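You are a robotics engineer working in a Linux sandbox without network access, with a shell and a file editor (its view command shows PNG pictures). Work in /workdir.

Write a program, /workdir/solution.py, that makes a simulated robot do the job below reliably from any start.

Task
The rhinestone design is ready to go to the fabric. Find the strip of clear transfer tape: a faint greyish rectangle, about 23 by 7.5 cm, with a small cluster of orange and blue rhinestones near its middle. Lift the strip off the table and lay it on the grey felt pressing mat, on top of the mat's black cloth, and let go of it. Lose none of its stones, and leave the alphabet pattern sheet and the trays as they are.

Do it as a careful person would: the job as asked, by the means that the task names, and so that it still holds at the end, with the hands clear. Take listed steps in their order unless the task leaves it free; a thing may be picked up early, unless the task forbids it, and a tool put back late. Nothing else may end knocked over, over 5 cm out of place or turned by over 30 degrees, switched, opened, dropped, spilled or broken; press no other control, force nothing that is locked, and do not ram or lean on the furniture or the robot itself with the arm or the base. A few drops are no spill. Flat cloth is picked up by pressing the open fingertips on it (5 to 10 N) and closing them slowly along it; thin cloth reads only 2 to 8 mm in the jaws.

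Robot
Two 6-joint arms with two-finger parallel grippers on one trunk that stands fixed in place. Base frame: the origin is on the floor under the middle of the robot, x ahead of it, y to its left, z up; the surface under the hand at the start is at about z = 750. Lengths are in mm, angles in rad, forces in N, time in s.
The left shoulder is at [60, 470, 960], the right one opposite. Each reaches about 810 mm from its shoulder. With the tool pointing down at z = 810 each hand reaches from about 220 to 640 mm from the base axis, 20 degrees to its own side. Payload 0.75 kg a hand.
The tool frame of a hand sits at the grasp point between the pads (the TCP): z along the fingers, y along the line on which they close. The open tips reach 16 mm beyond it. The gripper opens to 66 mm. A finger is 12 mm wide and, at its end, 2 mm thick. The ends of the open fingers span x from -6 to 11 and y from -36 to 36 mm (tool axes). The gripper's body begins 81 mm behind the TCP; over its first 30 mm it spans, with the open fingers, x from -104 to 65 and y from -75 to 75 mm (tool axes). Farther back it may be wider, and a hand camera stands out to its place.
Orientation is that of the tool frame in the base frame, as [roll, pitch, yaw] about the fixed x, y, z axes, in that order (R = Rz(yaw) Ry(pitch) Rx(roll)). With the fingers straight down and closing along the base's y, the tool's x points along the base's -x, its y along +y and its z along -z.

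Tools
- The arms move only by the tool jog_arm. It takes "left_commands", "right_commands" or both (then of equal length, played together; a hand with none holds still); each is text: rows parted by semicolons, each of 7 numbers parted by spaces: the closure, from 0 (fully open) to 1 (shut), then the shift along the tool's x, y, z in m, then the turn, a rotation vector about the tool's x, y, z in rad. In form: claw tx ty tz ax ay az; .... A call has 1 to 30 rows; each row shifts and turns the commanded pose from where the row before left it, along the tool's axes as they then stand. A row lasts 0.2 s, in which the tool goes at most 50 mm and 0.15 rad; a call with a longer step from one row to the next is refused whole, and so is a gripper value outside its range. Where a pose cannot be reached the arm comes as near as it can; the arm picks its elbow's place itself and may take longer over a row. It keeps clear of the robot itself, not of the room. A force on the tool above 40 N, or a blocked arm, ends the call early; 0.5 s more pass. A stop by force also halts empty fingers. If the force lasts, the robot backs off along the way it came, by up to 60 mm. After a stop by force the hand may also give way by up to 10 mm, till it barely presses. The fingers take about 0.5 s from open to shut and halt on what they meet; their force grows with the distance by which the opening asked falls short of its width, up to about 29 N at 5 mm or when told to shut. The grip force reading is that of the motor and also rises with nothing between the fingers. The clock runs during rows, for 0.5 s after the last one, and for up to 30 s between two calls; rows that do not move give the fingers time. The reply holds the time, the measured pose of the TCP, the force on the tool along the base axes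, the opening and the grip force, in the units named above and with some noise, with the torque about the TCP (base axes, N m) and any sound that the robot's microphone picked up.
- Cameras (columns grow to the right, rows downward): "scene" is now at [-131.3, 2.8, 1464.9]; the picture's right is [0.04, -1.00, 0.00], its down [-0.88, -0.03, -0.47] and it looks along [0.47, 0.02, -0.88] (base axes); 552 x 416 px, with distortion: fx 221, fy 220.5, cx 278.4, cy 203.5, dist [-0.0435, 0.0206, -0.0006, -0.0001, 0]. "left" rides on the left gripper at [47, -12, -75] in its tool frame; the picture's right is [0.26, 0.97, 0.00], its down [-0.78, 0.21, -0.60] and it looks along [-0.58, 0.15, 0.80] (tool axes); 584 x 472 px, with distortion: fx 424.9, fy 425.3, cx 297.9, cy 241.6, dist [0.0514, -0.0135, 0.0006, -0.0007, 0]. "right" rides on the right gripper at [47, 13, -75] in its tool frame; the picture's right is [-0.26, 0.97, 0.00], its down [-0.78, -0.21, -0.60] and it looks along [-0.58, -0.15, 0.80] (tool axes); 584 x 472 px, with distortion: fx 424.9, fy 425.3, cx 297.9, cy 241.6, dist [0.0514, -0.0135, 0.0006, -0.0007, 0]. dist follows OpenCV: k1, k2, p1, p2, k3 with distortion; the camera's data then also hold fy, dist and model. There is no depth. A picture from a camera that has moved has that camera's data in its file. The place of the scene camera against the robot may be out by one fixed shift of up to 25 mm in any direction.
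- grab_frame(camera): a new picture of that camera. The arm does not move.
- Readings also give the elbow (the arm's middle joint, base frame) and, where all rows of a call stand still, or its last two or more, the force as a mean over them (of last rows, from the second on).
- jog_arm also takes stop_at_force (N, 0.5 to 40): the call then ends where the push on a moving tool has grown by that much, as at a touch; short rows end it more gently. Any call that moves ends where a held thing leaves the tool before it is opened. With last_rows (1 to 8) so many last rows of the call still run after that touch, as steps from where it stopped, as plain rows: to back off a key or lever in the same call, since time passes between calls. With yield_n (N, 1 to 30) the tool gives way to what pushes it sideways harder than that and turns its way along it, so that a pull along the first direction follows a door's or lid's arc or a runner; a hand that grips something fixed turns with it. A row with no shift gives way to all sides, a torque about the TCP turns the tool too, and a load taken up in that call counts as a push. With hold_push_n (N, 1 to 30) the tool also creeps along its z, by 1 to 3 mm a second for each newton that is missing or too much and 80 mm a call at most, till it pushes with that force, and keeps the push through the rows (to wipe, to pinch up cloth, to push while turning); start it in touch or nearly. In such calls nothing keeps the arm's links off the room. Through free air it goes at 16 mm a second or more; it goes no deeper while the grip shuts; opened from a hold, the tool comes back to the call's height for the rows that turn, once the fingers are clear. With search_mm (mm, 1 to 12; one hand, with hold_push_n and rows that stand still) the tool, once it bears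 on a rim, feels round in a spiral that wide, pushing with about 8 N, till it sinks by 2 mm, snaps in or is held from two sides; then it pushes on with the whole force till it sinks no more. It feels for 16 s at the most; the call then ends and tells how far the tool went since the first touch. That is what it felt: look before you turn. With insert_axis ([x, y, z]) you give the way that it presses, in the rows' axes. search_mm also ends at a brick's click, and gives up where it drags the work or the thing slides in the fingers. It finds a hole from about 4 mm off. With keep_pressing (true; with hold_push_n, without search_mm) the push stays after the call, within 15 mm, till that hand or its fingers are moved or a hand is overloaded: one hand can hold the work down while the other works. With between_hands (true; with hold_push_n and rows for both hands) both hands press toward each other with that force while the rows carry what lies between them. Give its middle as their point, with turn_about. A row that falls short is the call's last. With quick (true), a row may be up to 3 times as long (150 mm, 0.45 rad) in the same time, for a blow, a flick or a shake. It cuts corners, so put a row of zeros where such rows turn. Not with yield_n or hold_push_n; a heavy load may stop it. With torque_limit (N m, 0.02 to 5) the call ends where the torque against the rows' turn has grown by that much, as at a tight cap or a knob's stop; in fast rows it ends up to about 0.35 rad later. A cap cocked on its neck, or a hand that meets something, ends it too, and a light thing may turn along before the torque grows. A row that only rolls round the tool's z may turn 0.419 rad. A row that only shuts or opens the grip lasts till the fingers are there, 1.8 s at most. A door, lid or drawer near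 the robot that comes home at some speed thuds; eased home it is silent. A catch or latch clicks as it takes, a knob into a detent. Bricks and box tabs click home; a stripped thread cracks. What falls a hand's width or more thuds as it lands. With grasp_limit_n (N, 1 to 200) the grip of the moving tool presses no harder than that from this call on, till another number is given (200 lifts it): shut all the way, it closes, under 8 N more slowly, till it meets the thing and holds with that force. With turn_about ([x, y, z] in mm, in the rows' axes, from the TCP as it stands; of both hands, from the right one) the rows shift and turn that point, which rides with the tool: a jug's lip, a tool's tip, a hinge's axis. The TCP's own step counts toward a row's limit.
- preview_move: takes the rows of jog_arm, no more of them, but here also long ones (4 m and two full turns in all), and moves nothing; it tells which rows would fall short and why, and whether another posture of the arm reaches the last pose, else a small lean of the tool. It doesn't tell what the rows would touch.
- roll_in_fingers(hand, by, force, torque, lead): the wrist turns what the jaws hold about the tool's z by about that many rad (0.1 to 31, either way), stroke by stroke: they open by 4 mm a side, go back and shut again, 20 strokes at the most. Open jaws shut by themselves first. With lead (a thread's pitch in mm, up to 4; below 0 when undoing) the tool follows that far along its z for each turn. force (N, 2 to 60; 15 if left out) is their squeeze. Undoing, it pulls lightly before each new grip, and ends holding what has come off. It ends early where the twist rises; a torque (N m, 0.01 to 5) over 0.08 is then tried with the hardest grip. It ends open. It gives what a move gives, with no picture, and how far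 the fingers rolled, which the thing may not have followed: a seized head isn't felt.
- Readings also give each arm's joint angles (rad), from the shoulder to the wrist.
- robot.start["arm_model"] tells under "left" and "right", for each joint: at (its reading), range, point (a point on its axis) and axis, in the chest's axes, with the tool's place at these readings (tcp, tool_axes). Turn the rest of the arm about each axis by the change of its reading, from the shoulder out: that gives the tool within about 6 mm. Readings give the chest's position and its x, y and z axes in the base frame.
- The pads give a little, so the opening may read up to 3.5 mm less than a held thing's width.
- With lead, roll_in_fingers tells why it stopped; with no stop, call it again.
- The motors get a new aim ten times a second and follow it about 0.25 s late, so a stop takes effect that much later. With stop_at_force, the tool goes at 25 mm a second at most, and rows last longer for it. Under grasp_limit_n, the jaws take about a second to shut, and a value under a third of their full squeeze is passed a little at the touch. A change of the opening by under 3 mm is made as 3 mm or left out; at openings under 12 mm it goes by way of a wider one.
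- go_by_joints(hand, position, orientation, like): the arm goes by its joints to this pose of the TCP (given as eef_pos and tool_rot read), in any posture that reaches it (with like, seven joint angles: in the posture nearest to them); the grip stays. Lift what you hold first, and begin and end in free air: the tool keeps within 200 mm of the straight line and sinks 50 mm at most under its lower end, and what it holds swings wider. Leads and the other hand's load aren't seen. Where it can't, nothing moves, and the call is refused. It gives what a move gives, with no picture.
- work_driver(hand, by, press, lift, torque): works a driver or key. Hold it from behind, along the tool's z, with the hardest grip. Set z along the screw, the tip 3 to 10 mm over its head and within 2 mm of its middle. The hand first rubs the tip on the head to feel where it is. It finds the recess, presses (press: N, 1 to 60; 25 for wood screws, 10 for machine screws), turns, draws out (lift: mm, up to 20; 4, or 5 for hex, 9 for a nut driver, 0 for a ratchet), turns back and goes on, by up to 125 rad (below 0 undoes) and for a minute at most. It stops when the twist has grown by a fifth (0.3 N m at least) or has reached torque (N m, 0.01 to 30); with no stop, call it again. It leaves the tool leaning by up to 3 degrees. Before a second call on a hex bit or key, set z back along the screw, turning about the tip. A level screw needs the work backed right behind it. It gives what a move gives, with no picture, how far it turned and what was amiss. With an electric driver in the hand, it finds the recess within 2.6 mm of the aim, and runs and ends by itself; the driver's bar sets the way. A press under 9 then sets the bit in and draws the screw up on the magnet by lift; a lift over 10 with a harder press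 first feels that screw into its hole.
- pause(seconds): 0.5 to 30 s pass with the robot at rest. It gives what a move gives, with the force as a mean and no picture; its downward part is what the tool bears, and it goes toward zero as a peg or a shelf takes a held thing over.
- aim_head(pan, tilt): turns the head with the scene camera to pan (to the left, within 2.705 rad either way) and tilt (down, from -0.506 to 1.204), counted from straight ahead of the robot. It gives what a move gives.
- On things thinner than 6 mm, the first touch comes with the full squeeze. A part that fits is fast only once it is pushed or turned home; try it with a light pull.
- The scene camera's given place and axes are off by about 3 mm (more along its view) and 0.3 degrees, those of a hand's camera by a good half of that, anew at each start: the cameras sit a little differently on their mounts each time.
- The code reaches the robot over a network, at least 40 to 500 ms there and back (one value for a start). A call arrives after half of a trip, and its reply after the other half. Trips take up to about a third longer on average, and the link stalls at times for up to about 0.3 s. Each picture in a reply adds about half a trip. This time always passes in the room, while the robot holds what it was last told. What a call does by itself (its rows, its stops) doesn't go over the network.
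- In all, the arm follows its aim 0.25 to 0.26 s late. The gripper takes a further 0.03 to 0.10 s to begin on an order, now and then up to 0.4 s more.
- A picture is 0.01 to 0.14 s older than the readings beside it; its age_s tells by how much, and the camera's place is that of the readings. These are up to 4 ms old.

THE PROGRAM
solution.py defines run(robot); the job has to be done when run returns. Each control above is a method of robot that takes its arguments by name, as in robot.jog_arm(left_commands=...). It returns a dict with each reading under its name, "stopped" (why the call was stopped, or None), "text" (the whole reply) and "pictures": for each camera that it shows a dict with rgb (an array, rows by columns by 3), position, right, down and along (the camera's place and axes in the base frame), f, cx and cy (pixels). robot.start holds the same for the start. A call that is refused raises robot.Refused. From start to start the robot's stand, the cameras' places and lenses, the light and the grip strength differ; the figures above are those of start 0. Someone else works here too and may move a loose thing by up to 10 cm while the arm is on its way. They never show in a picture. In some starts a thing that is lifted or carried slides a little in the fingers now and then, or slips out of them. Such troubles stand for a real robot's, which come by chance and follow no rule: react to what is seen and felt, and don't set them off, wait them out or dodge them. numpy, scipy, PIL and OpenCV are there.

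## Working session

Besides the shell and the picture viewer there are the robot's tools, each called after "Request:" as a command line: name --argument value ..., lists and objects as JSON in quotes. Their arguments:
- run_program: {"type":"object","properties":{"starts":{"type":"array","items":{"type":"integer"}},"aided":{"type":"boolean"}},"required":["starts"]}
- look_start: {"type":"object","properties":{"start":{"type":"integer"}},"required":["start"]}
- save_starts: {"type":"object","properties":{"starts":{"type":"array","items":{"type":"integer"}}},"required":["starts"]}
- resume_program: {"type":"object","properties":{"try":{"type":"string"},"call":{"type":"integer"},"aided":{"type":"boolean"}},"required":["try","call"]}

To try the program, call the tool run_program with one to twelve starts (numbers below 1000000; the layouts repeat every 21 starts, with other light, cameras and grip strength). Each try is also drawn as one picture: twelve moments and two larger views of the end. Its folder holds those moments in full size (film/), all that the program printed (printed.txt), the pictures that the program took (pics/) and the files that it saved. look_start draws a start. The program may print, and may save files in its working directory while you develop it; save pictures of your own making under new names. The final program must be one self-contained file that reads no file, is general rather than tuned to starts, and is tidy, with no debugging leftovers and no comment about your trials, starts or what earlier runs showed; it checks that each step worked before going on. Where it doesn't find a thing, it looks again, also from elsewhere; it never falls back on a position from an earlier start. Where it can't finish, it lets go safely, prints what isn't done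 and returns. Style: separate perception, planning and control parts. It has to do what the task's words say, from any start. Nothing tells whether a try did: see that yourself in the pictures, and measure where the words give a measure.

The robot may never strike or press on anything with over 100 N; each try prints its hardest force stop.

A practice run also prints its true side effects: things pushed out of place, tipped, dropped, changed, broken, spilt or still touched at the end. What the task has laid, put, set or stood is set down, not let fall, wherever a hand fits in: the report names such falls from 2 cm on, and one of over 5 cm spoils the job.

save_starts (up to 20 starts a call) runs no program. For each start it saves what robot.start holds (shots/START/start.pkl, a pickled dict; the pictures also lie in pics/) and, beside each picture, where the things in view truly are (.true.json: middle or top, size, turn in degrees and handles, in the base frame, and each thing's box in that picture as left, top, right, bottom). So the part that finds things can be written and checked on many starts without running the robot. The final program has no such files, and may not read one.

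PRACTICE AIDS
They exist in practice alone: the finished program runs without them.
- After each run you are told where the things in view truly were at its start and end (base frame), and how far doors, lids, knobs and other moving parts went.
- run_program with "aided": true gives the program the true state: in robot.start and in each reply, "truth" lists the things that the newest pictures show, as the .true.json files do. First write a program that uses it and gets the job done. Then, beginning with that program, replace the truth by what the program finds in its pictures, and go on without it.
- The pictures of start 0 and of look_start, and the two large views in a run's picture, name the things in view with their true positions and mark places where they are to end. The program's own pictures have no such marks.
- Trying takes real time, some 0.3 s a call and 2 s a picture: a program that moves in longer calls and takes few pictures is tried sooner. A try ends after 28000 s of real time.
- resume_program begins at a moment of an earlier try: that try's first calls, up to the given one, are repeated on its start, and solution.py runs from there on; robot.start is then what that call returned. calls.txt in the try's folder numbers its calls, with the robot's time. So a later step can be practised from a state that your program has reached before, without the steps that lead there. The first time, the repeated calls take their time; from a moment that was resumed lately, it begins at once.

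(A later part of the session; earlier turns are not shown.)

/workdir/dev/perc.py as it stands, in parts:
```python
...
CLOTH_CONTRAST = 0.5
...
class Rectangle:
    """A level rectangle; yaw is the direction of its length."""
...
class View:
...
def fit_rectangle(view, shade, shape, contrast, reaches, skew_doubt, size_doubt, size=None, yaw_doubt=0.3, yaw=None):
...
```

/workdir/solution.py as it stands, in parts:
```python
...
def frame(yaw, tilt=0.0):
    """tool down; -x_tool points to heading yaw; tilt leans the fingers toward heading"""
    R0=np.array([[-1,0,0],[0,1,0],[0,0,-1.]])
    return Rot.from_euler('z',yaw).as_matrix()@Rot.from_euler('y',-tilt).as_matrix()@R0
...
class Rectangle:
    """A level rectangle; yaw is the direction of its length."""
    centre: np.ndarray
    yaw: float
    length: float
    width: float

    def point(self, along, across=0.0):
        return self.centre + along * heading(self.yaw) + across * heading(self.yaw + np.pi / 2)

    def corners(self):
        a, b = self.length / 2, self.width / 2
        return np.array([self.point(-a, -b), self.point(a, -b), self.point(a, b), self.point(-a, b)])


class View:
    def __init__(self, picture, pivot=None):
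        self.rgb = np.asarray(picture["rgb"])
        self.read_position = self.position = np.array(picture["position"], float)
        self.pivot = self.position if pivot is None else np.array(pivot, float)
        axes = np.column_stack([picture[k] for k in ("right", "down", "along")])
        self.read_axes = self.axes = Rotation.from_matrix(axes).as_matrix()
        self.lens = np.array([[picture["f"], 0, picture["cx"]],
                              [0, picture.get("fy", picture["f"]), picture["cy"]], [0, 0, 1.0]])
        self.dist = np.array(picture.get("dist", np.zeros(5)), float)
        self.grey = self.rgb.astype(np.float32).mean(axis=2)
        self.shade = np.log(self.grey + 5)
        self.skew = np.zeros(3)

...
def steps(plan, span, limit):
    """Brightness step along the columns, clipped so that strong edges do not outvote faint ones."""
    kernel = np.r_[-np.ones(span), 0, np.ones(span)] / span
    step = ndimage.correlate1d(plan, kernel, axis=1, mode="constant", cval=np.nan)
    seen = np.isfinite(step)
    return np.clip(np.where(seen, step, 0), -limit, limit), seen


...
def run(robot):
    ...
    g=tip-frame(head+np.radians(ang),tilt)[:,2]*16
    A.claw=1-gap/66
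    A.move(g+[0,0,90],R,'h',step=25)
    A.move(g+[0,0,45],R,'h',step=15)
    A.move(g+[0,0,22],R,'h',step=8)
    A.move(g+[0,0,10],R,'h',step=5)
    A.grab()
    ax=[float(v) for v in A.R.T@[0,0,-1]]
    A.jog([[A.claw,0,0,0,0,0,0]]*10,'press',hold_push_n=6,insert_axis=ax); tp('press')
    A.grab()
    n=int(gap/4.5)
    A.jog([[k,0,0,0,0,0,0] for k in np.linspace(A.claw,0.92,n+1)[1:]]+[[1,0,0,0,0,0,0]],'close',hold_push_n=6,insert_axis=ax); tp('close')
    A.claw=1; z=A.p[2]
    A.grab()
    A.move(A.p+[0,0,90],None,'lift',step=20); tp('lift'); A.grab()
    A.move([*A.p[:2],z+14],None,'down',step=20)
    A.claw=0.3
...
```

View /workdir/v.png

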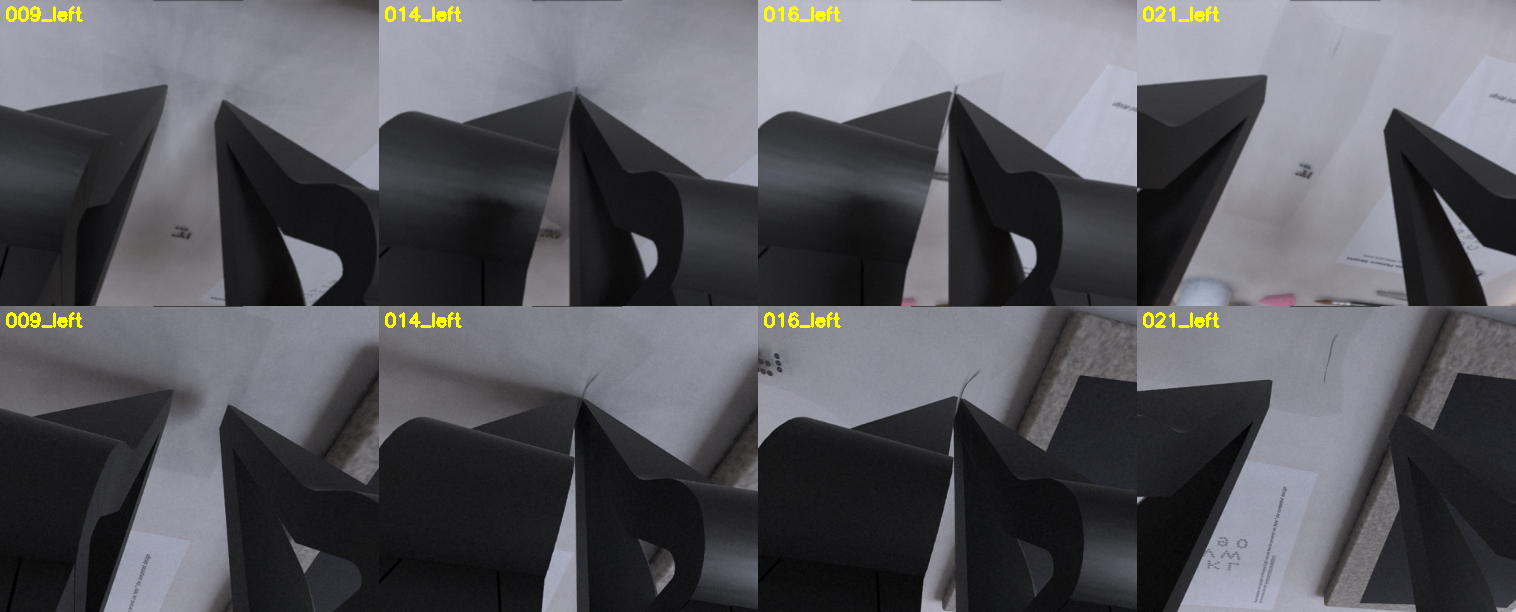

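```bash
cd /workdir; cat > dev/perc2.py <<'EOF'
CLOTH_Z = 762.0
CLOTH_SIZE = (250.0, 170.0)

def cloth_outline(view, grain=4.0):
    """The best match of a dark rectangle of the cloth's size in a bright border, and how well it matches."""
    xs, ys = np.arange(0, 1000, grain), np.arange(-500, 800, grain)
    plan = view.plan(view.grey, np.array([0.0, 0.0, CLOTH_Z]), 0.0, xs, ys)
    if not np.isfinite(plan).any():
        return None, 0
    limit = 0.4 * np.nanpercentile(plan, 92)
    dark, bright = (plan < limit).astype(np.float32), (plan >= limit).astype(np.float32)
    x, y = np.meshgrid(*[np.arange(-44, 45) * grain] * 2, indexing="ij")
    best = (0.0, None)
    for yaw in np.radians(np.arange(0, 180, 4)):
        beyond = np.maximum(abs(x * np.cos(yaw) + y * np.sin(yaw)) - CLOTH_SIZE[0] / 2,
                            abs(y * np.cos(yaw) - x * np.sin(yaw)) - CLOTH_SIZE[1] / 2)
        def share(image, mask):
            return cv2.filter2D(image, -1, (mask / mask.sum()).astype(np.float32), borderType=cv2.BORDER_CONSTANT)
        match = share(bright, (beyond > 2) & (beyond < 16)) + 0.3 * share(dark, beyond < -2) - 4 * share(bright, beyond < -2)
        i, j = np.unravel_index(match.argmax(), match.shape)
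        if match[i, j] > best[0]:
            best = (match[i, j], Rectangle(np.array([xs[i], ys[j], CLOTH_Z]), yaw, *CLOTH_SIZE))
    return best[1], best[0]
EOF
cat > dev/t3.py <<'EOF'
import pickle,json,time,sys
exec(open('dev/perc.py').read()); exec(open('dev/perc2.py').read())
np.set_printoptions(precision=2,suppress=True,linewidth=200)
def truth(s):
    t=json.load(open(f'shots/{s}/pics/000_scene.true.json'))['things']
    return np.array([x for x in t if x['name']=='black patch'][0]['centre'])
for s in range(40):
    d=pickle.load(open(f'shots/{s}/start.pkl','rb'))
    v=View(d['pictures']['scene']); t0=time.time()
    r,m=cloth_outline(v)
    f=fit_rectangle(v,cv2.GaussianBlur(v.shade,(0,0),0.6),r,CLOTH_CONTRAST,(14,6),(0.005,)*3,(10,7),CLOTH_SIZE)
    print(s,'%.2f'%m,r.centre-truth(s),np.degrees(r.yaw).round(1),'|',f and (f.shape.centre-truth(s),np.degrees(f.shape.yaw).round(1),round(f.shape.length),round(f.shape.width),f.support,round(f.scatter,2)),'%.1fs'%(time.time()-t0),d['head pan, tilt'],np.array(d['left_eef_pos']).round())
EOF
python3 dev/t3.py | sed 's/array//g;s/np.float64//g'
```

```text
0 1.17 [-1. 12.  0.] 52.0 | (([-1.1 , 11.13,  0.  ]), (50.4), 249, 169, ([0.94, 1.  , 1.  , 1.  ]), 0.02) 0.5s [0.037, 1.086] [354. 223. 963.]
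1 1.22 [10. 15.  0.] 48.0 | (([ 8.61, 13.17,  0.  ]), (50.2), 252, 171, ([1., 1., 1., 1.]), 0.02) 0.5s [0.394, 0.827] [ 317.  159. 1042.]
2 1.15 [-2.  8.  0.] 52.0 | (([0.07, 9.17, 0.  ]), (50.3), 253, 171, ([1.  , 1.  , 0.89, 0.92]), 0.04) 0.4s [0.257, 0.984] [344. 281. 973.]
3 1.25 [3. 8. 0.] 48.0 | (([ 4.76, 10.1 ,  0.  ]), (50.0), 253, 171, ([1., 1., 1., 1.]), 0.04) 0.4s [0.344, 0.904] [450. 299. 978.]
4 1.24 [18.  7.  0.] 52.0 | (([17.21,  7.34,  0.  ]), (50.2), 254, 173, ([1., 1., 1., 1.]), 0.03) 0.4s [-0.033, 1.056] [ 370.  253. 1004.]
5 1.15 [14.  4.  0.] 48.0 | (([15.88,  4.67,  0.  ]), (49.6), 250, 169, ([1.  , 1.  , 0.88, 0.83]), 0.03) 0.4s [0.161, 1.068] [431. 296. 940.]
6 1.25 [7. 0. 0.] 48.0 | (([ 5.76, -0.02,  0.  ]), (50.0), 251, 170, ([1., 1., 1., 1.]), 0.02) 0.4s [0.063, 0.819] [ 403.  254. 1001.]
7 1.22 [10. -1.  0.] 52.0 | (([10.22,  1.03,  0.  ]), (50.3), 250, 170, ([1., 1., 1., 1.]), 0.03) 0.5s [-0.093, 0.965] [352. 226. 978.]
8 1.14 [10. -4.  0.] 52.0 | (([10.96, -3.05,  0.  ]), (50.1), 253, 172, ([1.  , 1.  , 0.89, 0.83]), 0.03) 0.5s [0.225, 1.084] [406. 344. 966.]
9 1.21 [15.  4.  0.] 48.0 | (([15.77,  5.37,  0.  ]), (50.1), 253, 172, ([1., 1., 1., 1.]), 0.03) 0.5s [0.417, 0.747] [384. 305. 984.]
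10 1.24 [6. 3. 0.] 48.0 | (([6.6, 4.2, 0. ]), (50.0), 254, 172, ([1., 1., 1., 1.]), 0.03) 0.5s [0.265, 0.806] [ 354.  223. 1042.]
11 1.06 [10.  8.  0.] 52.0 | (([11.57,  8.7 ,  0.  ]), (50.2), 250, 169, ([1.  , 1.  , 0.88, 0.92]), 0.03) 0.5s [0.443, 0.962] [ 359.  267. 1001.]
12 1.26 [11.  4.  0.] 48.0 | (([9.77, 5.2 , 0.  ]), (49.9), 253, 172, ([1., 1., 1., 1.]), 0.04) 0.5s [0.145, 0.855] [ 358.  217. 1025.]
13 1.16 [14. 11.  0.] 52.0 | (([12.31,  9.27,  0.  ]), (50.0), 252, 171, ([1., 1., 1., 1.]), 0.03) 0.5s [-0.103, 0.988] [370. 195. 959.]
14 1.05 [10.  8.  0.] 48.0 | (([12.82, 10.02,  0.  ]), (49.9), 250, 170, ([1.  , 1.  , 0.88, 0.92]), 0.04) 0.5s [0.232, 0.953] [396. 275. 999.]
15 1.25 [7. 4. 0.] 48.0 | (([5.74, 5.33, 0.  ]), (49.9), 250, 170, ([1., 1., 1., 1.]), 0.03) 0.5s [0.159, 0.815] [411. 245. 964.]
16 1.23 [ 2. 11.  0.] 52.0 | (([ 3.04, 10.87,  0.  ]), (50.2), 253, 172, ([1., 1., 1., 1.]), 0.03) 0.5s [0.407, 0.962] [375. 185. 994.]
17 1.13 [10. -4.  0.] 48.0 | (([10.1 , -4.85,  0.  ]), (49.8), 253, 172, ([1.  , 1.  , 0.89, 0.83]), 0.03) 0.5s [0.0, 1.049] [362. 282. 955.]
18 1.20 [ 6. -1.  0.] 48.0 | (([ 5.2 , -0.06,  0.  ]), (50.0), 250, 169, ([1., 1., 1., 1.]), 0.03) 0.5s [0.347, 1.11] [410. 253. 937.]
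19 1.15 [ 6. 12.  0.] 52.0 | (([ 5.87, 11.92,  0.  ]), (50.3), 250, 169, ([1.  , 1.  , 0.88, 0.92]), 0.03) 0.5s [0.072, 0.983] [454. 350. 977.]
20 1.10 [10. 12.  0.] 48.0 | (([11.61, 11.33,  0.  ]), (49.7), 253, 171, ([1.  , 1.  , 0.89, 0.92]), 0.03) 0.5s [-0.014, 0.853] [358. 296. 954.]
21 1.22 [3. 4. 0.] 52.0 | (([4.47, 5.36, 0.  ]), (50.0), 251, 171, ([1., 1., 1., 1.]), 0.03) 0.5s [0.145, 1.096] [431. 355. 979.]
22 1.23 [10. -5.  0.] 48.0 | (([10.34, -4.61,  0.  ]), (49.8), 250, 169, ([1., 1., 1., 1.]), 0.03) 0.5s [0.225, 0.794] [448. 255. 964.]
23 1.14 [14.  8.  0.] 48.0 | (([14.97,  6.94,  0.  ]), (49.7), 252, 171, ([1.  , 1.  , 0.88, 0.92]), 0.02) 0.5s [-0.052, 0.925] [ 370.  284. 1035.]
24 1.25 [11.  8.  0.] 52.0 | (([9.18, 8.97, 0.  ]), (50.2), 252, 171, ([1., 1., 1., 1.]), 0.03) 0.5s [0.173, 0.991] [395. 296. 990.]
25 1.23 [6. 7. 0.] 52.0 | (([2.72, 7.34, 0.  ]), (50.0), 254, 172, ([1., 1., 1., 1.]), 0.02) 0.5s [0.148, 0.85] [362. 211. 966.]
26 1.15 [ 6. 12.  0.] 52.0 | (([ 8.79, 13.07,  0.  ]), (50.2), 252, 171, ([1.  , 1.  , 0.89, 0.92]), 0.03) 0.5s [0.276, 0.867] [394. 308. 977.]
27 1.27 [11.  8.  0.] 52.0 | (([9.49, 8.95, 0.  ]), (50.2), 251, 171, ([1., 1., 1., 1.]), 0.03) 0.5s [0.387, 0.859] [ 392.  266. 1003.]
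28 1.22 [-2.  7.  0.] 52.0 | (([0.55, 9.21, 0.  ]), (50.3), 251, 170, ([1., 1., 1., 1.]), 0.03) 0.5s [0.332, 0.819] [ 373.  190. 1004.]
29 1.13 [2. 4. 0.] 52.0 | (([2.53, 4.74, 0.  ]), (50.2), 251, 170, ([1.  , 1.  , 0.88, 0.92]), 0.03) 0.5s [0.229, 1.091] [414. 313. 937.]
30 1.27 [7. 8. 0.] 48.0 | (([8.36, 7.94, 0.  ]), (49.7), 251, 170, ([1., 1., 1., 1.]), 0.04) 0.5s [0.187, 1.098] [439. 318. 973.]
31 1.15 [14.  3.  0.] 52.0 | (([9.8 , 3.85, 0.  ]), (50.1), 254, 172, ([1., 1., 1., 1.]), 0.03) 0.5s [0.227, 0.784] [426. 284. 940.]
32 1.14 [-2.  4.  0.] 48.0 | (([2.5, 4.2, 0. ]), (49.6), 251, 170, ([1.  , 1.  , 0.88, 0.92]), 0.03) 0.5s [0.4, 1.035] [445. 365. 950.]
33 1.25 [7. 0. 0.] 48.0 | (([8.67, 0.49, 0.  ]), (50.1), 252, 171, ([1., 1., 1., 1.]), 0.03) 0.5s [0.372, 0.848] [402. 275. 944.]
34 1.23 [6. 7. 0.] 48.0 | (([8.45, 7.88, 0.  ]), (50.1), 252, 171, ([1., 1., 1., 1.]), 0.03) 0.5s [0.183, 1.117] [480. 277. 936.]
35 1.15 [10. -4.  0.] 52.0 | (([10.01, -3.76,  0.  ]), (50.1), 252, 171, ([1.  , 1.  , 0.88, 0.83]), 0.03) 0.4s [0.066, 1.098] [ 429.  266. 1006.]
36 1.26 [15.  8.  0.] 48.0 | (([13.97,  7.8 ,  0.  ]), (49.9), 252, 171, ([1., 1., 1., 1.]), 0.04) 0.4s [0.307, 0.932] [433. 282. 985.]
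37 1.24 [10. 11.  0.] 48.0 | (([9.57, 9.06, 0.  ]), (49.8), 255, 172, ([1., 1., 1., 1.]), 0.04) 0.4s [0.377, 0.935] [ 349.  230. 1041.]
38 1.15 [2. 4. 0.] 48.0 | (([2.75, 2.93, 0.  ]), (50.2), 253, 171, ([1.  , 1.  , 0.89, 0.92]), 0.03) 0.5s [0.126, 0.897] [ 446.  350. 1012.]
39 1.19 [ 6. 15.  0.] 48.0 | (([ 6.16, 14.23,  0.  ]), (50.0), 253, 171, ([1., 1., 1., 1.]), 0.04) 0.4s [0.195, 0.934] [479. 347. 982.]
```

```bash
cd /workdir; cat > dev/main.py <<'EOF'
"""Lift the strip of transfer tape off the table and lay it on the black cloth of the pressing mat.

The left hand pinches a small fold near one end of the strip, lifts it till it hangs free and
drapes it along the cloth. Lengths are in mm and angles in rad, in the robot's base frame.
"""
import copy
from dataclasses import dataclass, replace

import cv2
import numpy as np
from scipy import ndimage
from scipy.optimize import least_squares
from scipy.spatial.transform import Rotation

# The things
TABLE_Z = 750.0
CLOTH_Z = TABLE_Z + 12.0
TAPE_SIZE = (227.0, 70.0)
CLOTH_SIZE = (250.0, 170.0)
TAPE_CONTRAST = 0.05        # steps of log brightness at their edges
CLOTH_CONTRAST = 0.5

# The robot
SHOULDER = np.array([60.0, 470.0, 960.0])
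CAMERA_PLACE = np.array([47.0, -12.0, -75.0])
CAMERA_AXIS = np.array([-0.58, 0.15, 0.80])
FINGERTIP = np.array([0.0, 0.0, 16.0])
FULL_OPENING = 66.0
UP = np.array([0.0, 0.0, 1.0])

# The pinch
PINCH_OPENING = 20.0
PINCH_INSET = 20.0
PINCH_FORCE = 6.0
HELD_GAP = 0.6


# --------------------------------------------------------------------------------------------
# Geometry
# --------------------------------------------------------------------------------------------

def heading(angle):
    return np.array([np.cos(angle), np.sin(angle), 0.0])


def bearing(vector):
    return float(np.arctan2(vector[1], vector[0]))


def wrap(angle, period=2 * np.pi):
    return (angle + period / 2) % period - period / 2


def span(vector):
    """Length of a vector as seen from above."""
    return float(np.hypot(vector[0], vector[1]))


def turn(vector):
    return Rotation.from_rotvec(vector).as_matrix()


def turn_vector(matrix):
    return Rotation.from_matrix(matrix).as_rotvec()


@dataclass
class Rectangle:
    """A level rectangle; yaw is the direction of its length."""
    centre: np.ndarray
    yaw: float
    length: float
    width: float

    def point(self, along, across=0.0):
        return self.centre + along * heading(self.yaw) + across * heading(self.yaw + np.pi / 2)

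    def local(self, point):
        offset = point - self.centre
        return np.array([offset @ heading(self.yaw), offset @ heading(self.yaw + np.pi / 2)])

    def corners(self):
        a, b = self.length / 2, self.width / 2
        return np.array([self.point(-a, -b), self.point(a, -b), self.point(a, b), self.point(-a, b)])

    def facing(self, yaw):
        """The same rectangle, with its length pointing the way that is nearer to yaw."""
        return replace(self, yaw=yaw + wrap(self.yaw - yaw, np.pi))


@dataclass
class Pose:
    """A pose of the hand: the fingers point down, close across yaw and lean toward it by tilt."""
    position: np.ndarray
    yaw: float
    tilt: float = 0.0

    @property
    def axes(self):
        return turn(self.yaw * UP) @ turn([0, -self.tilt, 0]) @ np.diag([-1.0, 1.0, -1.0])

    def shifted(self, offset):
        return replace(self, position=self.position + offset)


# --------------------------------------------------------------------------------------------
# Perception
# --------------------------------------------------------------------------------------------

class View:
    """A picture with its camera. Skew is the turn of the true camera from the read one, about the pivot."""

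    def __init__(self, picture, pivot=None):
        self.rgb = np.asarray(picture["rgb"])
        self.grey = self.rgb.astype(np.float32).mean(axis=2)
        self.shade = cv2.GaussianBlur(np.log(self.grey + 5), (0, 0), 0.8)
        self.read_position = self.position = np.array(picture["position"], float)
        axes = np.column_stack([picture[name] for name in ("right", "down", "along")])
        self.read_axes = self.axes = Rotation.from_matrix(axes).as_matrix()
        self.pivot = self.position if pivot is None else np.array(pivot, float)
        self.skew = np.zeros(3)
        self.lens = np.array([[picture["f"], 0, picture["cx"]],
                              [0, picture.get("fy", picture["f"]), picture["cy"]],
                              [0, 0, 1.0]])
        self.dist = np.array(picture.get("dist", np.zeros(5)), float)

    def skewed(self, skew):
        view = copy.copy(self)
        view.skew = np.array(skew, float)
        view.axes = turn(skew) @ self.read_axes
        view.position = self.pivot + turn(skew) @ (self.read_position - self.pivot)
        return view

    def project(self, points):
        local = (points - self.position) @ self.axes
        depth = np.maximum(local[..., 2], 1e-3)
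        x, y = np.clip(local[..., 0] / depth, -2, 2), np.clip(local[..., 1] / depth, -2, 2)
        k1, k2, p1, p2, k3 = self.dist
        r2 = x * x + y * y
        gain = 1 + r2 * (k1 + r2 * (k2 + r2 * k3))
        u = x * gain + 2 * p1 * x * y + p2 * (r2 + 2 * x * x)
        v = y * gain + 2 * p2 * x * y + p1 * (r2 + 2 * y * y)
        pixels = np.stack([u, v], -1) * np.diag(self.lens)[:2] + self.lens[:2, 2]
        pixels[local[..., 2] < 5] = -10
        return pixels

    def rays(self, pixels):
        flat = cv2.undistortPoints(np.asarray(pixels, float).reshape(-1, 1, 2), self.lens, self.dist)[:, 0]
        return np.column_stack([flat, np.ones(len(flat))])

    def plan(self, image, origin, yaw, along, across):
        """The image as it lies on a level plane, NaN where unseen: rows follow along, columns across."""
        grid = origin + along[:, None, None] * heading(yaw) + across[None, :, None] * heading(yaw + np.pi / 2)
        pixels = self.project(grid).astype(np.float32)
        return cv2.remap(image, pixels[..., 0], pixels[..., 1], cv2.INTER_LINEAR, borderValue=np.nan)


@dataclass
class Fit:
    """A rectangle in a picture, the camera's skew that goes with it, and the seen share of each edge."""
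    shape: Rectangle
    skew: np.ndarray
    support: np.ndarray


@dataclass
class Strip:
    """The tape, pointing away from the shoulder, and its cluster of stones."""
    shape: Rectangle
    stones: np.ndarray


def steps(plan, width, limit=np.inf):
    """Brightness step along the rows, clipped so that strong edges do not outvote faint ones."""
    kernel = np.r_[-np.ones(width), 0, np.ones(width)] / width
    step = ndimage.correlate1d(plan, kernel, axis=1, mode="constant", cval=np.nan)
    seen = np.isfinite(step)
    return np.clip(np.where(seen, step, 0), -limit, limit), seen


def trace_edge(view, shade, a, b, reach, contrast):
    """Pixels on the straight edge near a-b that is brighter on its right, and the share of it that is seen."""
    length, yaw = span(b - a), bearing(b - a)
    grain = 0.75 * np.clip(np.linalg.norm((a + b) / 2 - view.position) / view.lens[0, 0], 0.4, 2.0)
    along = np.arange(3, length - 3, grain)
    across = np.arange(-reach - 6 * grain, reach + 6 * grain, grain)
    plan = view.plan(shade, a, yaw, along, -across)
    (step, seen), (sharp, _) = steps(plan, 4, 1.5 * contrast), steps(plan, 3)
    pieces = np.array_split(np.arange(len(along)), max(4, int(length / 14)))
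    profiles = np.array([step[piece].mean(axis=0) for piece in pieces]) / contrast
    places = np.array([along[piece].mean() for piece in pieces])

    ends, share = np.arange(5, len(across) - 5), places / length
    lines = np.rint(ends[:, None, None] * (1 - share) + ends[None, :, None] * share).astype(int)
    scores = profiles[np.arange(len(pieces)), lines].sum(axis=2)
    line = lines[np.unravel_index(scores.argmax(), scores.shape)]

    points = []
    for piece, profile, place, column in zip(pieces, profiles, places, line):
        if profile[column] < 0.25 or seen[piece, column - 3:column + 4].mean(axis=0).min() < 0.9:
            continue
        ridge = ndimage.gaussian_filter1d(sharp[piece].mean(axis=0), 1.0)
        column += ridge[column - 2:column + 3].argmax() - 2
        before, peak, after = ridge[column - 1:column + 2]
        if peak > max(before, after):
            offset = across[column] + grain * (before - after) / (2 * (before - 2 * peak + after))
            points.append(a + place * heading(yaw) - offset * heading(yaw + np.pi / 2))
    if len(points) < 2:
        return np.zeros((0, 2)), 0.0
    return view.project(np.array(points)), len(points) / len(pieces)


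def fit_rectangle(view, shade, guess, size, contrast, reaches, skew_doubt, yaw_doubt=0.3):
    """Fit a dark level rectangle, and the camera's skew with it, to the edges near a guess."""
    expected = np.r_[view.skew, guess.centre[:2], guess.yaw, size]
    doubt = np.r_[skew_doubt, 40, 40, yaw_doubt, 0.04 * np.array(size)]
    state = np.r_[expected[:6], guess.length, guess.width]

    def unpack(x):
        return Rectangle(np.array([x[3], x[4], guess.centre[2]]), *x[5:]), view.skewed(x[:3])

    def residuals(x, rays, sides):
        shape, camera = unpack(x)
        corners = shape.corners() - camera.position
        normals = np.cross(corners, np.roll(corners, -1, axis=0)) @ camera.axes
        normals /= np.linalg.norm(normals[:, :2], axis=1, keepdims=True)
        error = view.lens[0, 0] * (rays * normals[sides]).sum(axis=1) / 0.3
        return np.r_[error / (1 + (error / 2) ** 2) ** 0.3, (x - expected) / doubt]

    for reach in reaches:
        shape, camera = unpack(state)
        corners = shape.corners()
        edges, support = zip(*(trace_edge(camera, shade, a, b, reach, contrast)
                               for a, b in zip(corners, np.roll(corners, -1, axis=0))))
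        if np.count_nonzero(support) < 2:
            return None
        sides = np.repeat(np.arange(4), [len(edge) for edge in edges])
        state = least_squares(residuals, state, x_scale=doubt, args=(view.rays(np.vstack(edges)), sides)).x
        if np.abs(state[6:] / size - 1).max() > 0.3:
            return None
    return Fit(unpack(state)[0], state[:3], np.array(support))


def cloth_outline(view, grain=4.0):
    """The dark rectangle of the cloth's size with a bright border that matches best, or None."""
    xs, ys = np.arange(0, 1000, grain), np.arange(-500, 800, grain)
    plan = view.plan(view.grey, CLOTH_Z * UP, 0.0, xs, ys)
    limit = 0.4 * np.percentile(view.grey, 95)
    dark, bright = (plan < limit).astype(np.float32), (plan >= limit).astype(np.float32)
    x, y = np.meshgrid(*[np.arange(-180, 181, grain)] * 2, indexing="ij")

    def share(image, mask):
        return cv2.filter2D(image, -1, (mask / mask.sum()).astype(np.float32), borderType=cv2.BORDER_CONSTANT)

    outline, best = None, 0.6
    for yaw in np.radians(np.arange(0, 180, 4)):
        beyond = np.maximum(abs(x * np.cos(yaw) + y * np.sin(yaw)) - CLOTH_SIZE[0] / 2,
                            abs(y * np.cos(yaw) - x * np.sin(yaw)) - CLOTH_SIZE[1] / 2)
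        inside, border = beyond < -2, (beyond > 2) & (beyond < 16)
        match = share(bright, border) + 0.3 * share(dark, inside) - 4 * share(bright, inside)
        i, j = np.unravel_index(match.argmax(), match.shape)
        if match[i, j] > best:
            outline, best = Rectangle(np.array([xs[i], ys[j], CLOTH_Z]), yaw, *CLOTH_SIZE), match[i, j]
    return outline


def find_cloth(view, skew_doubt, known_yaw=None):
    """The black cloth, or None. Its direction, where known, fixes the camera's skew about the vertical."""
    guess = cloth_outline(view)
    if guess is None:
        return None
    yaw_doubt = 0.3
    if known_yaw is not None:
        guess = guess.facing(known_yaw)
        if abs(guess.yaw - known_yaw) > 0.2:
            return None
        guess, yaw_doubt = replace(guess, yaw=known_yaw), 0.004
    fit = fit_rectangle(view, view.shade, guess, CLOTH_SIZE, CLOTH_CONTRAST, (22, 8), [skew_doubt] * 3, yaw_doubt)
    return fit if fit and fit.support.min() > 0.25 and fit.support.sum() > 2.4 else None


def table_shade(view):
    """Log brightness of the bright surfaces; NaN on and near the fingers, the floor and the cloth."""
    smooth = cv2.GaussianBlur(view.grey, (0, 0), 1.5)
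    dark = (smooth < 0.5 * np.percentile(smooth, 80)).astype(np.uint8)
    kernel = np.ones((11, 11), np.uint8)
    dark = cv2.dilate(cv2.morphologyEx(dark, cv2.MORPH_OPEN, kernel), kernel)
    return np.where(dark > 0, np.nan, view.shade).astype(np.float32)


def dark_spots(view, shade, grain=1.5):
    """Small dark spots that stand alone on the table, as the stones do; the darkest first."""
    xs, ys = np.arange(100, 900, grain), np.arange(-500, 600, grain)
    plan = view.plan(shade, TABLE_Z * UP, 0.0, xs, ys)
    seen, plan = np.isfinite(plan).astype(np.float32), np.nan_to_num(plan)

    def blur(sigma):
        weight = cv2.GaussianBlur(seen, (0, 0), sigma / grain)
        return cv2.GaussianBlur(plan, (0, 0), sigma / grain) / np.maximum(weight, 1e-3), weight > 0.8

    (fine, valid), (coarse, _) = blur(4.0), blur(14.0)
    depth = np.where(valid, coarse - fine, 0)
    ring = np.array([np.rint(22 / grain * heading(a)[:2]) for a in np.linspace(0, 2 * np.pi, 24, False)], int)
    spots = []
    for peak in np.argwhere((depth > 0.05) & (depth == ndimage.maximum_filter(depth, 15))):
        around = tuple(np.clip(peak + ring, 0, np.array(plan.shape) - 1).T)
        levels = fine[around][valid[around]]
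        standing = np.percentile(levels, 5) - fine[tuple(peak)] if len(levels) >= 10 else 0
        if standing > 0.06:
            spots.append((standing, np.array([xs[peak[0]], ys[peak[1]], TABLE_Z])))
    return [spot for _, spot in sorted(spots, key=lambda entry: -entry[0])]


def strip_outline(view, shade, spot, grain=1.25):
    """The faint rectangle of the tape's size that surrounds a spot, or None."""
    def profile(origin, yaw, along, across):
        return steps(view.plan(shade, origin, yaw, along, across), 3, TAPE_CONTRAST)[0].mean(axis=0) / TAPE_CONTRAST

    def pairs_apart(offsets, size, slack, margin):
        low, high = offsets[:, None], offsets[None, :]
        return (abs((high - low) / size - 1) < slack) & (low < -margin) & (high > margin), high - low

    across, yaws = np.arange(-80, 80, grain), np.radians(np.arange(-4, 184, 1.5))
    sides = np.array([profile(spot, yaw, np.arange(-85, 85, 2 * grain), across) for yaw in yaws])
    falling = ndimage.maximum_filter1d(-sides, 3, axis=0)[:, :, None]
    rising = ndimage.maximum_filter1d(sides, 3, axis=0)[:, None, :]
    allowed, _ = pairs_apart(across, TAPE_SIZE[1], 0.2, 4)
    scores = np.where(allowed, np.minimum(falling, rising) + 0.2 * (falling + rising), 0)
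    k, i, j = np.unravel_index(scores.argmax(), scores.shape)
    if scores[k, i, j] < 0.25:
        return None
    near = slice(max(k - 1, 0), k + 2)
    yaw = (yaws[near][sides[near, i].argmin()] + yaws[near][sides[near, j].argmax()]) / 2
    width = across[j] - across[i]
    middle = spot + (across[i] + across[j]) / 2 * heading(yaw + np.pi / 2)

    along = np.arange(-190, 190, grain)
    ends = profile(middle, yaw - np.pi / 2, np.arange(5 - width / 2, width / 2 - 5, grain), along)
    allowed, lengths = pairs_apart(along, TAPE_SIZE[0], 0.25, 50)
    misshapen = abs(lengths / width - TAPE_SIZE[0] / TAPE_SIZE[1])
    scores = np.where(allowed, ends[None, :] - ends[:, None] - 0.25 * misshapen, -np.inf)
    i, j = np.unravel_index(scores.argmax(), scores.shape)
    return Rectangle(middle + (along[i] + along[j]) / 2 * heading(yaw), yaw, lengths[i, j], width)


def find_strip(view, tilt_doubt):
    """The likeliest strip with stones on the table and its fit, or (None, None)."""
    shade = table_shade(view)
    found = []
    for spot in dark_spots(view, shade)[:10]:
        guess = strip_outline(view, shade, spot)
        fit = guess and fit_rectangle(view, shade, guess, TAPE_SIZE, TAPE_CONTRAST, (9, 4),
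                                      [tilt_doubt, tilt_doubt, 0.001])
        if fit:
            found.append((fit, spot))
    if not found:
        return None, None
    fit, spot = max(found, key=lambda entry: entry[0].support.sum())
    camera = view.skewed(fit.skew)
    ray = camera.axes @ view.axes.T @ (spot - view.position)
    stones = camera.position + ray * (TABLE_Z - camera.position[2]) / ray[2]
    return Strip(fit.shape.facing(bearing(fit.shape.centre - SHOULDER)), stones), fit


# --------------------------------------------------------------------------------------------
# Planning
# --------------------------------------------------------------------------------------------

PARKED = Pose(np.array([300.0, -330.0, 1000.0]), 0.3)


def viewing_pose(target, yaw, distance):
    """A pose from which the hand's camera looks at the target, leaning where the arm would be stretched."""
    for tilt in np.arange(0, 0.45, 0.1):
        pose = Pose(target, yaw, tilt)
        pose = pose.shifted(-pose.axes @ (CAMERA_PLACE + distance * CAMERA_AXIS))
        if span(pose.position - SHOULDER) < 560:
            break
    return pose


def cloth_viewing_pose(cloth):
    """Looks along the cloth from the end at which the hand does not hide it from the head."""
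    return viewing_pose(cloth.centre, cloth.facing(bearing(-cloth.centre)).yaw, 400)


def search_poses():
    """Views that together cover the table within the hand's reach."""
    for reach, bearings in ((680, range(-60, 1, 15)), (480, range(0, -61, -20))):
        for yaw in np.radians(bearings):
            yield viewing_pose(SHOULDER * [1, 1, 0] + reach * heading(yaw) + TABLE_Z * UP, yaw, 400)


def pinch_poses(shape, inset):
    """Poses with the fingertips on the strip's near end, from upright to far leaning."""
    for tilt in np.arange(0.2, 0.75, 0.1):
        pose = Pose(shape.point(inset - shape.length / 2), shape.yaw, tilt)
        yield pose.shifted(-pose.axes @ FINGERTIP)


@dataclass
class Hold:
    """How the hand stood to the flat strip when it took hold of it."""
    shape: Rectangle
    pose: Pose

    @property
    def free_length(self):
        return self.shape.length / 2 - self.shape.local(self.pose.position)[0]

    def pose_for(self, goal):
        """The hand's pose when the strip lies flat at the goal."""
        position = goal.point(*self.shape.local(self.pose.position))
        position[2] += self.pose.position[2] - self.shape.centre[2]
        return Pose(position, self.pose.yaw + goal.yaw - self.shape.yaw, self.pose.tilt)

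    @property
    def carrying_height(self):
        return self.free_length + 35

    def drape(self, goal):
        """Poses that set the hanging end down at the goal's far end and lay the rest back from there."""
        last = self.pose_for(goal)
        return [last.shifted(self.free_length * (ahead * heading(goal.yaw) + above * UP) + 3 * UP)
                for ahead, above in DRAPE]


DRAPE = [(0.95, 1.15), (0.95, 0.92), (0.84, 0.80), (0.68, 0.66), (0.50, 0.50), (0.27, 0.24), (0.12, 0.09), (0.04, 0.02), (0.0, 0.0)]


# --------------------------------------------------------------------------------------------
# Control
# --------------------------------------------------------------------------------------------

class Unfinished(Exception):
    """The job cannot be carried on."""


class Hand:
    """One arm and its gripper. Moves start from the measured pose, since the soft joints trail their command."""

    def __init__(self, robot, side):
        self.robot, self.side, self.reading = robot, side, robot.start
        self.shoulder = SHOULDER if side == "left" else SHOULDER * [1, -1, 1]
        self.closure = 0.0
        self.skew = np.zeros(3)

    @property
    def position(self):
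        return np.array(self.reading[f"{self.side}_eef_pos"], float)

    @property
    def axes(self):
        return turn(self.skew) @ Rotation.from_euler("xyz", self.reading[f"{self.side}_tool_rot"]).as_matrix()

    @property
    def pose(self):
        yaw = bearing(self.axes[:, 1]) - np.pi / 2
        return Pose(self.position, yaw, float(np.arcsin(self.axes[:, 2] @ heading(yaw))))

    @property
    def holding(self):
        return self.closure == 1 and self.reading[f"{self.side}_finger_gap"] > HELD_GAP

    def look(self):
        picture = self.robot.grab_frame(camera=self.side)["pictures"][self.side]
        return View(picture, self.position).skewed(self.skew)

    def rows_to(self, goal, step):
        """Rows along a straight line, turning the way round that keeps the wrist clear of its stops."""
        def wound(pose):
            radial = bearing(pose.position - self.shoulder)
            return radial + wrap(pose.yaw - radial)

        read = turn(-self.skew)
        shift, spin = goal.position - self.position, wound(goal) - wound(self.pose)
        lean = turn_vector((turn(spin * UP) @ self.axes).T @ goal.axes)
        count = int(np.ceil(max(np.linalg.norm(shift) / step, np.hypot(spin, np.linalg.norm(lean)) / 0.11, 1)))
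        path = [read @ turn(share * spin * UP) @ self.axes @ turn(share * lean)
                for share in np.linspace(0, 1, count + 1)]
        return [[self.closure, *(a.T @ shift / count / 1000), *turn_vector(a.T @ b)] for a, b in zip(path, path[1:])]

    def commands(self, rows):
        return {f"{self.side}_commands": "; ".join(" ".join(f"{value:.5f}" for value in row) for row in rows)}

    def jog(self, rows, **options):
        """Play the rows; tells whether they ran to their end."""
        for first in range(0, len(rows), 30):
            self.reading = self.robot.jog_arm(**self.commands(rows[first:first + 30]), **options)
            if self.reading["stopped"]:
                return False
        return True

    def move(self, goal, step=35.0):
        return self.jog(self.rows_to(goal, step))

    def settle(self, goal, step=35.0, within=15.0):
        """Move, and make up for what the arm falls short; tells whether it got there."""
        for _ in range(4):
            self.move(goal, step)
            if np.linalg.norm(goal.position - self.position) < within:
                return True
            step = min(step, 20.0)
        return False

    def rise(self, z):
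        if self.position[2] < z - 15:
            self.settle(self.pose.shifted((z - self.position[2]) * UP), step=25.0)

    def can_reach(self, goal):
        rows = self.rows_to(goal, 49.0)[:30]
        return f"{self.side} hand would fall short" not in self.robot.preview_move(**self.commands(rows))

    def grip(self, closures, push=None):
        """Go through the closures, one a row, while pressing straight down with the push if there is one."""
        options = {}
        if push:
            options = {"hold_push_n": push, "insert_axis": [float(value) for value in self.axes.T @ -UP]}
        self.closure = closures[-1]
        return self.jog([[closure, 0, 0, 0, 0, 0, 0] for closure in closures], **options)


def closure_for(opening):
    return 1 - opening / FULL_OPENING


class Job:
    def __init__(self, robot):
        self.robot = robot
        self.hand = Hand(robot, "left")
        self.head_offset = np.zeros(3)
        self.hold = None

    def run(self):
        hints = self.first_hints()
        other = Hand(self.robot, "right")
        other.settle(PARKED, within=40)
        self.hand.reading = other.reading
        cloth = self.locate_cloth()
        strip = self.locate_strip(hints)
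        if not self.pinch(strip):
            raise Unfinished("no pinch")
        self.lift()
        goal = self.lay(cloth)
        self.hand.settle(cloth_viewing_pose(cloth))
        self.hand.look()
        self.hand.settle(viewing_pose(cloth.centre, cloth_viewing_pose(cloth).yaw, 220))
        self.hand.look()

    def first_hints(self):
        start = self.robot.start
        found = [find_strip(View(start["pictures"][side], start[f"{side}_eef_pos"]), 0.05) for side in ("right", "left")]
        found = [(strip, fit) for strip, fit in found if strip]
        return [strip for strip, _ in sorted(found, key=lambda entry: -entry[1].support.sum())]

    def cloth_from_head(self):
        fit = find_cloth(View(self.robot.grab_frame(camera="scene")["pictures"]["scene"]), 0.004)
        return fit and replace(fit.shape, centre=fit.shape.centre + self.head_offset)

    def locate_cloth(self):
        rough = self.cloth_from_head()
        self.hand.settle(cloth_viewing_pose(rough))
        rough = self.cloth_from_head()
        fit = find_cloth(self.hand.look(), 0.05, rough.yaw)
        self.hand.skew = fit.skew
        self.head_offset += fit.shape.centre - rough.centre
        return fit.shape

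    def locate_strip(self, hints):
        for strip in hints:
            self.hand.settle(viewing_pose(strip.shape.centre, strip.shape.yaw, 330))
            strip, fit = find_strip(self.hand.look(), 0.015)
            if strip and fit.support.min() > 0.4:
                self.hand.skew = fit.skew
                return strip
        raise Unfinished("the strip was not found")

    def pinch(self, strip):
        hand = self.hand
        pose = next((pose for pose in pinch_poses(strip.shape, PINCH_INSET) if hand.can_reach(pose.shifted(-30 * UP))), None)
        hand.move(pose.shifted(90 * UP), 25)
        hand.move(pose.shifted(50 * UP), 15)
        hand.look()
        hand.closure = closure_for(PINCH_OPENING)
        hand.move(pose.shifted(25 * UP), 8)
        hand.move(pose.shifted(12 * UP), 5)
        hand.grip([hand.closure] * 10, PINCH_FORCE)
        hand.grip([*np.linspace(hand.closure, 0.92, 5)[1:], 1], PINCH_FORCE)
        self.hold = Hold(strip.shape, hand.pose)
        return hand.holding

    def lift(self):
        for height in (60, 130, self.hold.carrying_height):
            self.hand.settle(self.hold.pose.shifted(height * UP), 20)

    def lay(self, cloth):
        hand = self.hand
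        goal = cloth.facing(self.hold.shape.yaw)
        first, *path = self.hold.drape(goal)
        hand.settle(first, 25)
        self.cloth_from_head()
        for pose in path:
            hand.move(pose, 12)
        self.release()
        return goal

    def release(self):
        self.hand.grip([0.85, 0.7, 0.55, 0.55])
        self.hand.rise(CLOTH_Z + 120)
        self.hand.closure = 0.0


def run(robot):
    Job(robot).run()
EOF
cat > dev/debug.py <<'EOF'


# ---- debugging wrapper (not part of the solution) ----
import os as _os, pickle as _pickle, sys as _sys
np.set_printoptions(precision=1, suppress=True, linewidth=220)
START = int(_os.getcwd().split('start')[-1].split('_')[0]) if 'start' in _os.getcwd() else -1
def dbg(*a): print(*a, file=open('dbg.txt', 'a'))
class _Spy:
    def __init__(s, r): s._r = r; s.start = r.start; s.Refused = r.Refused; s.log = []; s.last = r.start; s.n = 0
    def __getattr__(s, name):
        def call(**kw):
            l = getattr(s._r, name)(**kw); s.n += 1
            f = _sys._getframe(1); who = []
            while f:
                if isinstance(f.f_locals.get('self'), Job): who.append(f.f_code.co_name)
                f = f.f_back
            tag = f"{s.n} {name[:4]} {who[0] if who else ''}"
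            if 'left_eef_pos' in l and name != 'preview_move':
                s.last = l; k = 'left'
                dbg(f"[{tag}] t={l['time']} p={np.array(l[k+'_eef_pos'])} rot={l[k+'_tool_rot']} F={np.array(l[k+'_wrist_force'])} gap={l[k+'_finger_gap']} gf={l[k+'_gripper_force']} stop={l['stopped']}")
                for key in l:
                    if 'sound' in key or 'heard' in key: dbg('   SOUND', key, l[key])
            else: dbg(f"[{tag}]", kw.get('camera', ''), [k for k in l if 'short' in k])
            if name == 'grab_frame':
                s.log.append((tag, l, {k: v for k, v in s.last.items() if k != 'pictures'}))
            for t in l.get('truth', []) or []:
                if t['name'] == 'transfer tape' and name == 'jog_arm':
                    dbg('      tape c', np.array(t['centre']), 'top', t['top_z'], 'open', t['lies_open'], 'corners', str(np.array(t['own_corners']).round().astype(int).tolist()))
            return l
        return call
def _spy_on(name):
    inner = globals()[name]
    def outer(*a, **k):
        r = inner(*a, **k)
        fit = r[1] if isinstance(r, tuple) else r
        if isinstance(fit, Fit):
            dbg('   *', name, 'c', fit.shape.centre, 'yaw %.1f size %.0f %.0f' % (np.degrees(fit.shape.yaw), fit.shape.length, fit.shape.width), 'skew', np.degrees(fit.skew), 'sup', fit.support, *( ['stones', r[0].stones] if isinstance(r, tuple) else []))
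        else: dbg('   *', name, r)
        return r
    globals()[name] = outer
for _n in ('find_cloth', 'find_strip', 'stones_on_cloth'):
    if _n in globals(): _spy_on(_n)
_run = run
def run(robot):
    spy = _Spy(robot)
    try: _run(spy)
    finally: _pickle.dump(spy.log, open('log.pkl', 'wb'))
EOF
cat dev/main.py dev/debug.py > solution.py; python3 -c "
exec(open('dev/main.py').read())
import pickle,json
np.set_printoptions(precision=1,suppress=True,linewidth=200)
class R: pass
for s in range(40):
    r=R(); r.start=pickle.load(open(f'shots/{s}/start.pkl','rb'))
    c=np.array([x for x in json.load(open(f'shots/{s}/pics/000_scene.true.json'))['things'] if x['name']=='transfer tape'][0]['centre'])
    h=Job(r).first_hints(); f=find_cloth(View(r.start['pictures']['scene']),0.004)
    print(s,[(x.shape.centre-c)[:2].round().tolist()+[round(np.degrees(x.shape.yaw))] for x in h], f is not None)
"
```

```text
0 [[5.0, 1.0, -50], [175.0, 313.0, 38]] True
1 [[3.0, 6.0, -47], [389.0, 264.0, -27]] True
2 [[-3.0, -7.0, -50], [337.0, 287.0, -52]] True
3 [[1.0, -8.0, -50], [18.0, 236.0, 20]] True
4 [[3.0, 18.0, -42], [303.0, 274.0, 41]] True
5 [[-5.0, 1.0, -48], [385.0, 160.0, 5]] True
6 [[0.0, -0.0, -46], [-38.0, 341.0, -45]] True
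7 [[190.0, -48.0, 40], [-49.0, 343.0, -43]] True
8 [[-5.0, 8.0, -48], [274.0, 460.0, 44]] True
9 [[268.0, -118.0, -126], [-22.0, 369.0, -36]] True
10 [[-3.0, 2.0, -47], [338.0, 235.0, 40]] True
11 [[1.0, -3.0, -47], [433.0, 270.0, -24]] True
12 [[-4.0, -9.0, -51], [-36.0, 340.0, -42]] True
13 [[5.0, -13.0, -52], [337.0, 239.0, 45]] True
14 [[-2.0, -2.0, -49], [407.0, 233.0, 2]] True
15 [[3.0, -10.0, -48], [296.0, 240.0, 38]] True
16 [[1.0, -15.0, -54], [301.0, 234.0, 33]] True
17 [[3.0, -9.0, -50], [336.0, 443.0, 24]] True
18 [[3.0, 8.0, -41], [270.0, 290.0, 44]] True
19 [[0.0, 6.0, -47], [390.0, 228.0, -108]] True
20 [[-17.0, 7.0, -51], [182.0, 440.0, -51]] True
21 [[-4.0, -3.0, -49], [173.0, 305.0, 59]] True
22 [[1.0, 2.0, -46], [281.0, 146.0, 24]] True
23 [[-3.0, -3.0, -50], [16.0, 177.0, 46]] True
24 [[4.0, -4.0, -51], [385.0, 219.0, 19]] True
25 [[5.0, 12.0, -43], [-18.0, 323.0, -47]] True
26 [[-3.0, -2.0, -48], [185.0, 448.0, -60]] True
27 [[-4.0, -4.0, -46], [295.0, 226.0, 25]] True
28 [[5.0, 8.0, -46], [-50.0, 344.0, -44]] True
29 [[-7.0, 5.0, -48], [391.0, 193.0, -16]] True
30 [[1.0, -8.0, -48], [136.0, 464.0, -31]] True
31 [[-1.0, 2.0, -47], [452.0, 261.0, 52]] True
32 [[415.0, -4.0, 44], [262.0, 236.0, 56]] True
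33 [[9.0, -15.0, -51], [-31.0, 348.0, -42]] True
34 [[418.0, -49.0, 36], [436.0, 169.0, 56]] True
35 [[-0.0, 3.0, -50], [283.0, 289.0, 42]] True
36 [[247.0, -43.0, 38], [264.0, 361.0, -23]] True
37 [[5.0, -16.0, -55], [-3.0, 358.0, -48]] True
38 [[3.0, -11.0, -49], [146.0, 303.0, 46]] True
39 [[-0.0, 6.0, -41], [182.0, 472.0, -25]] True
```

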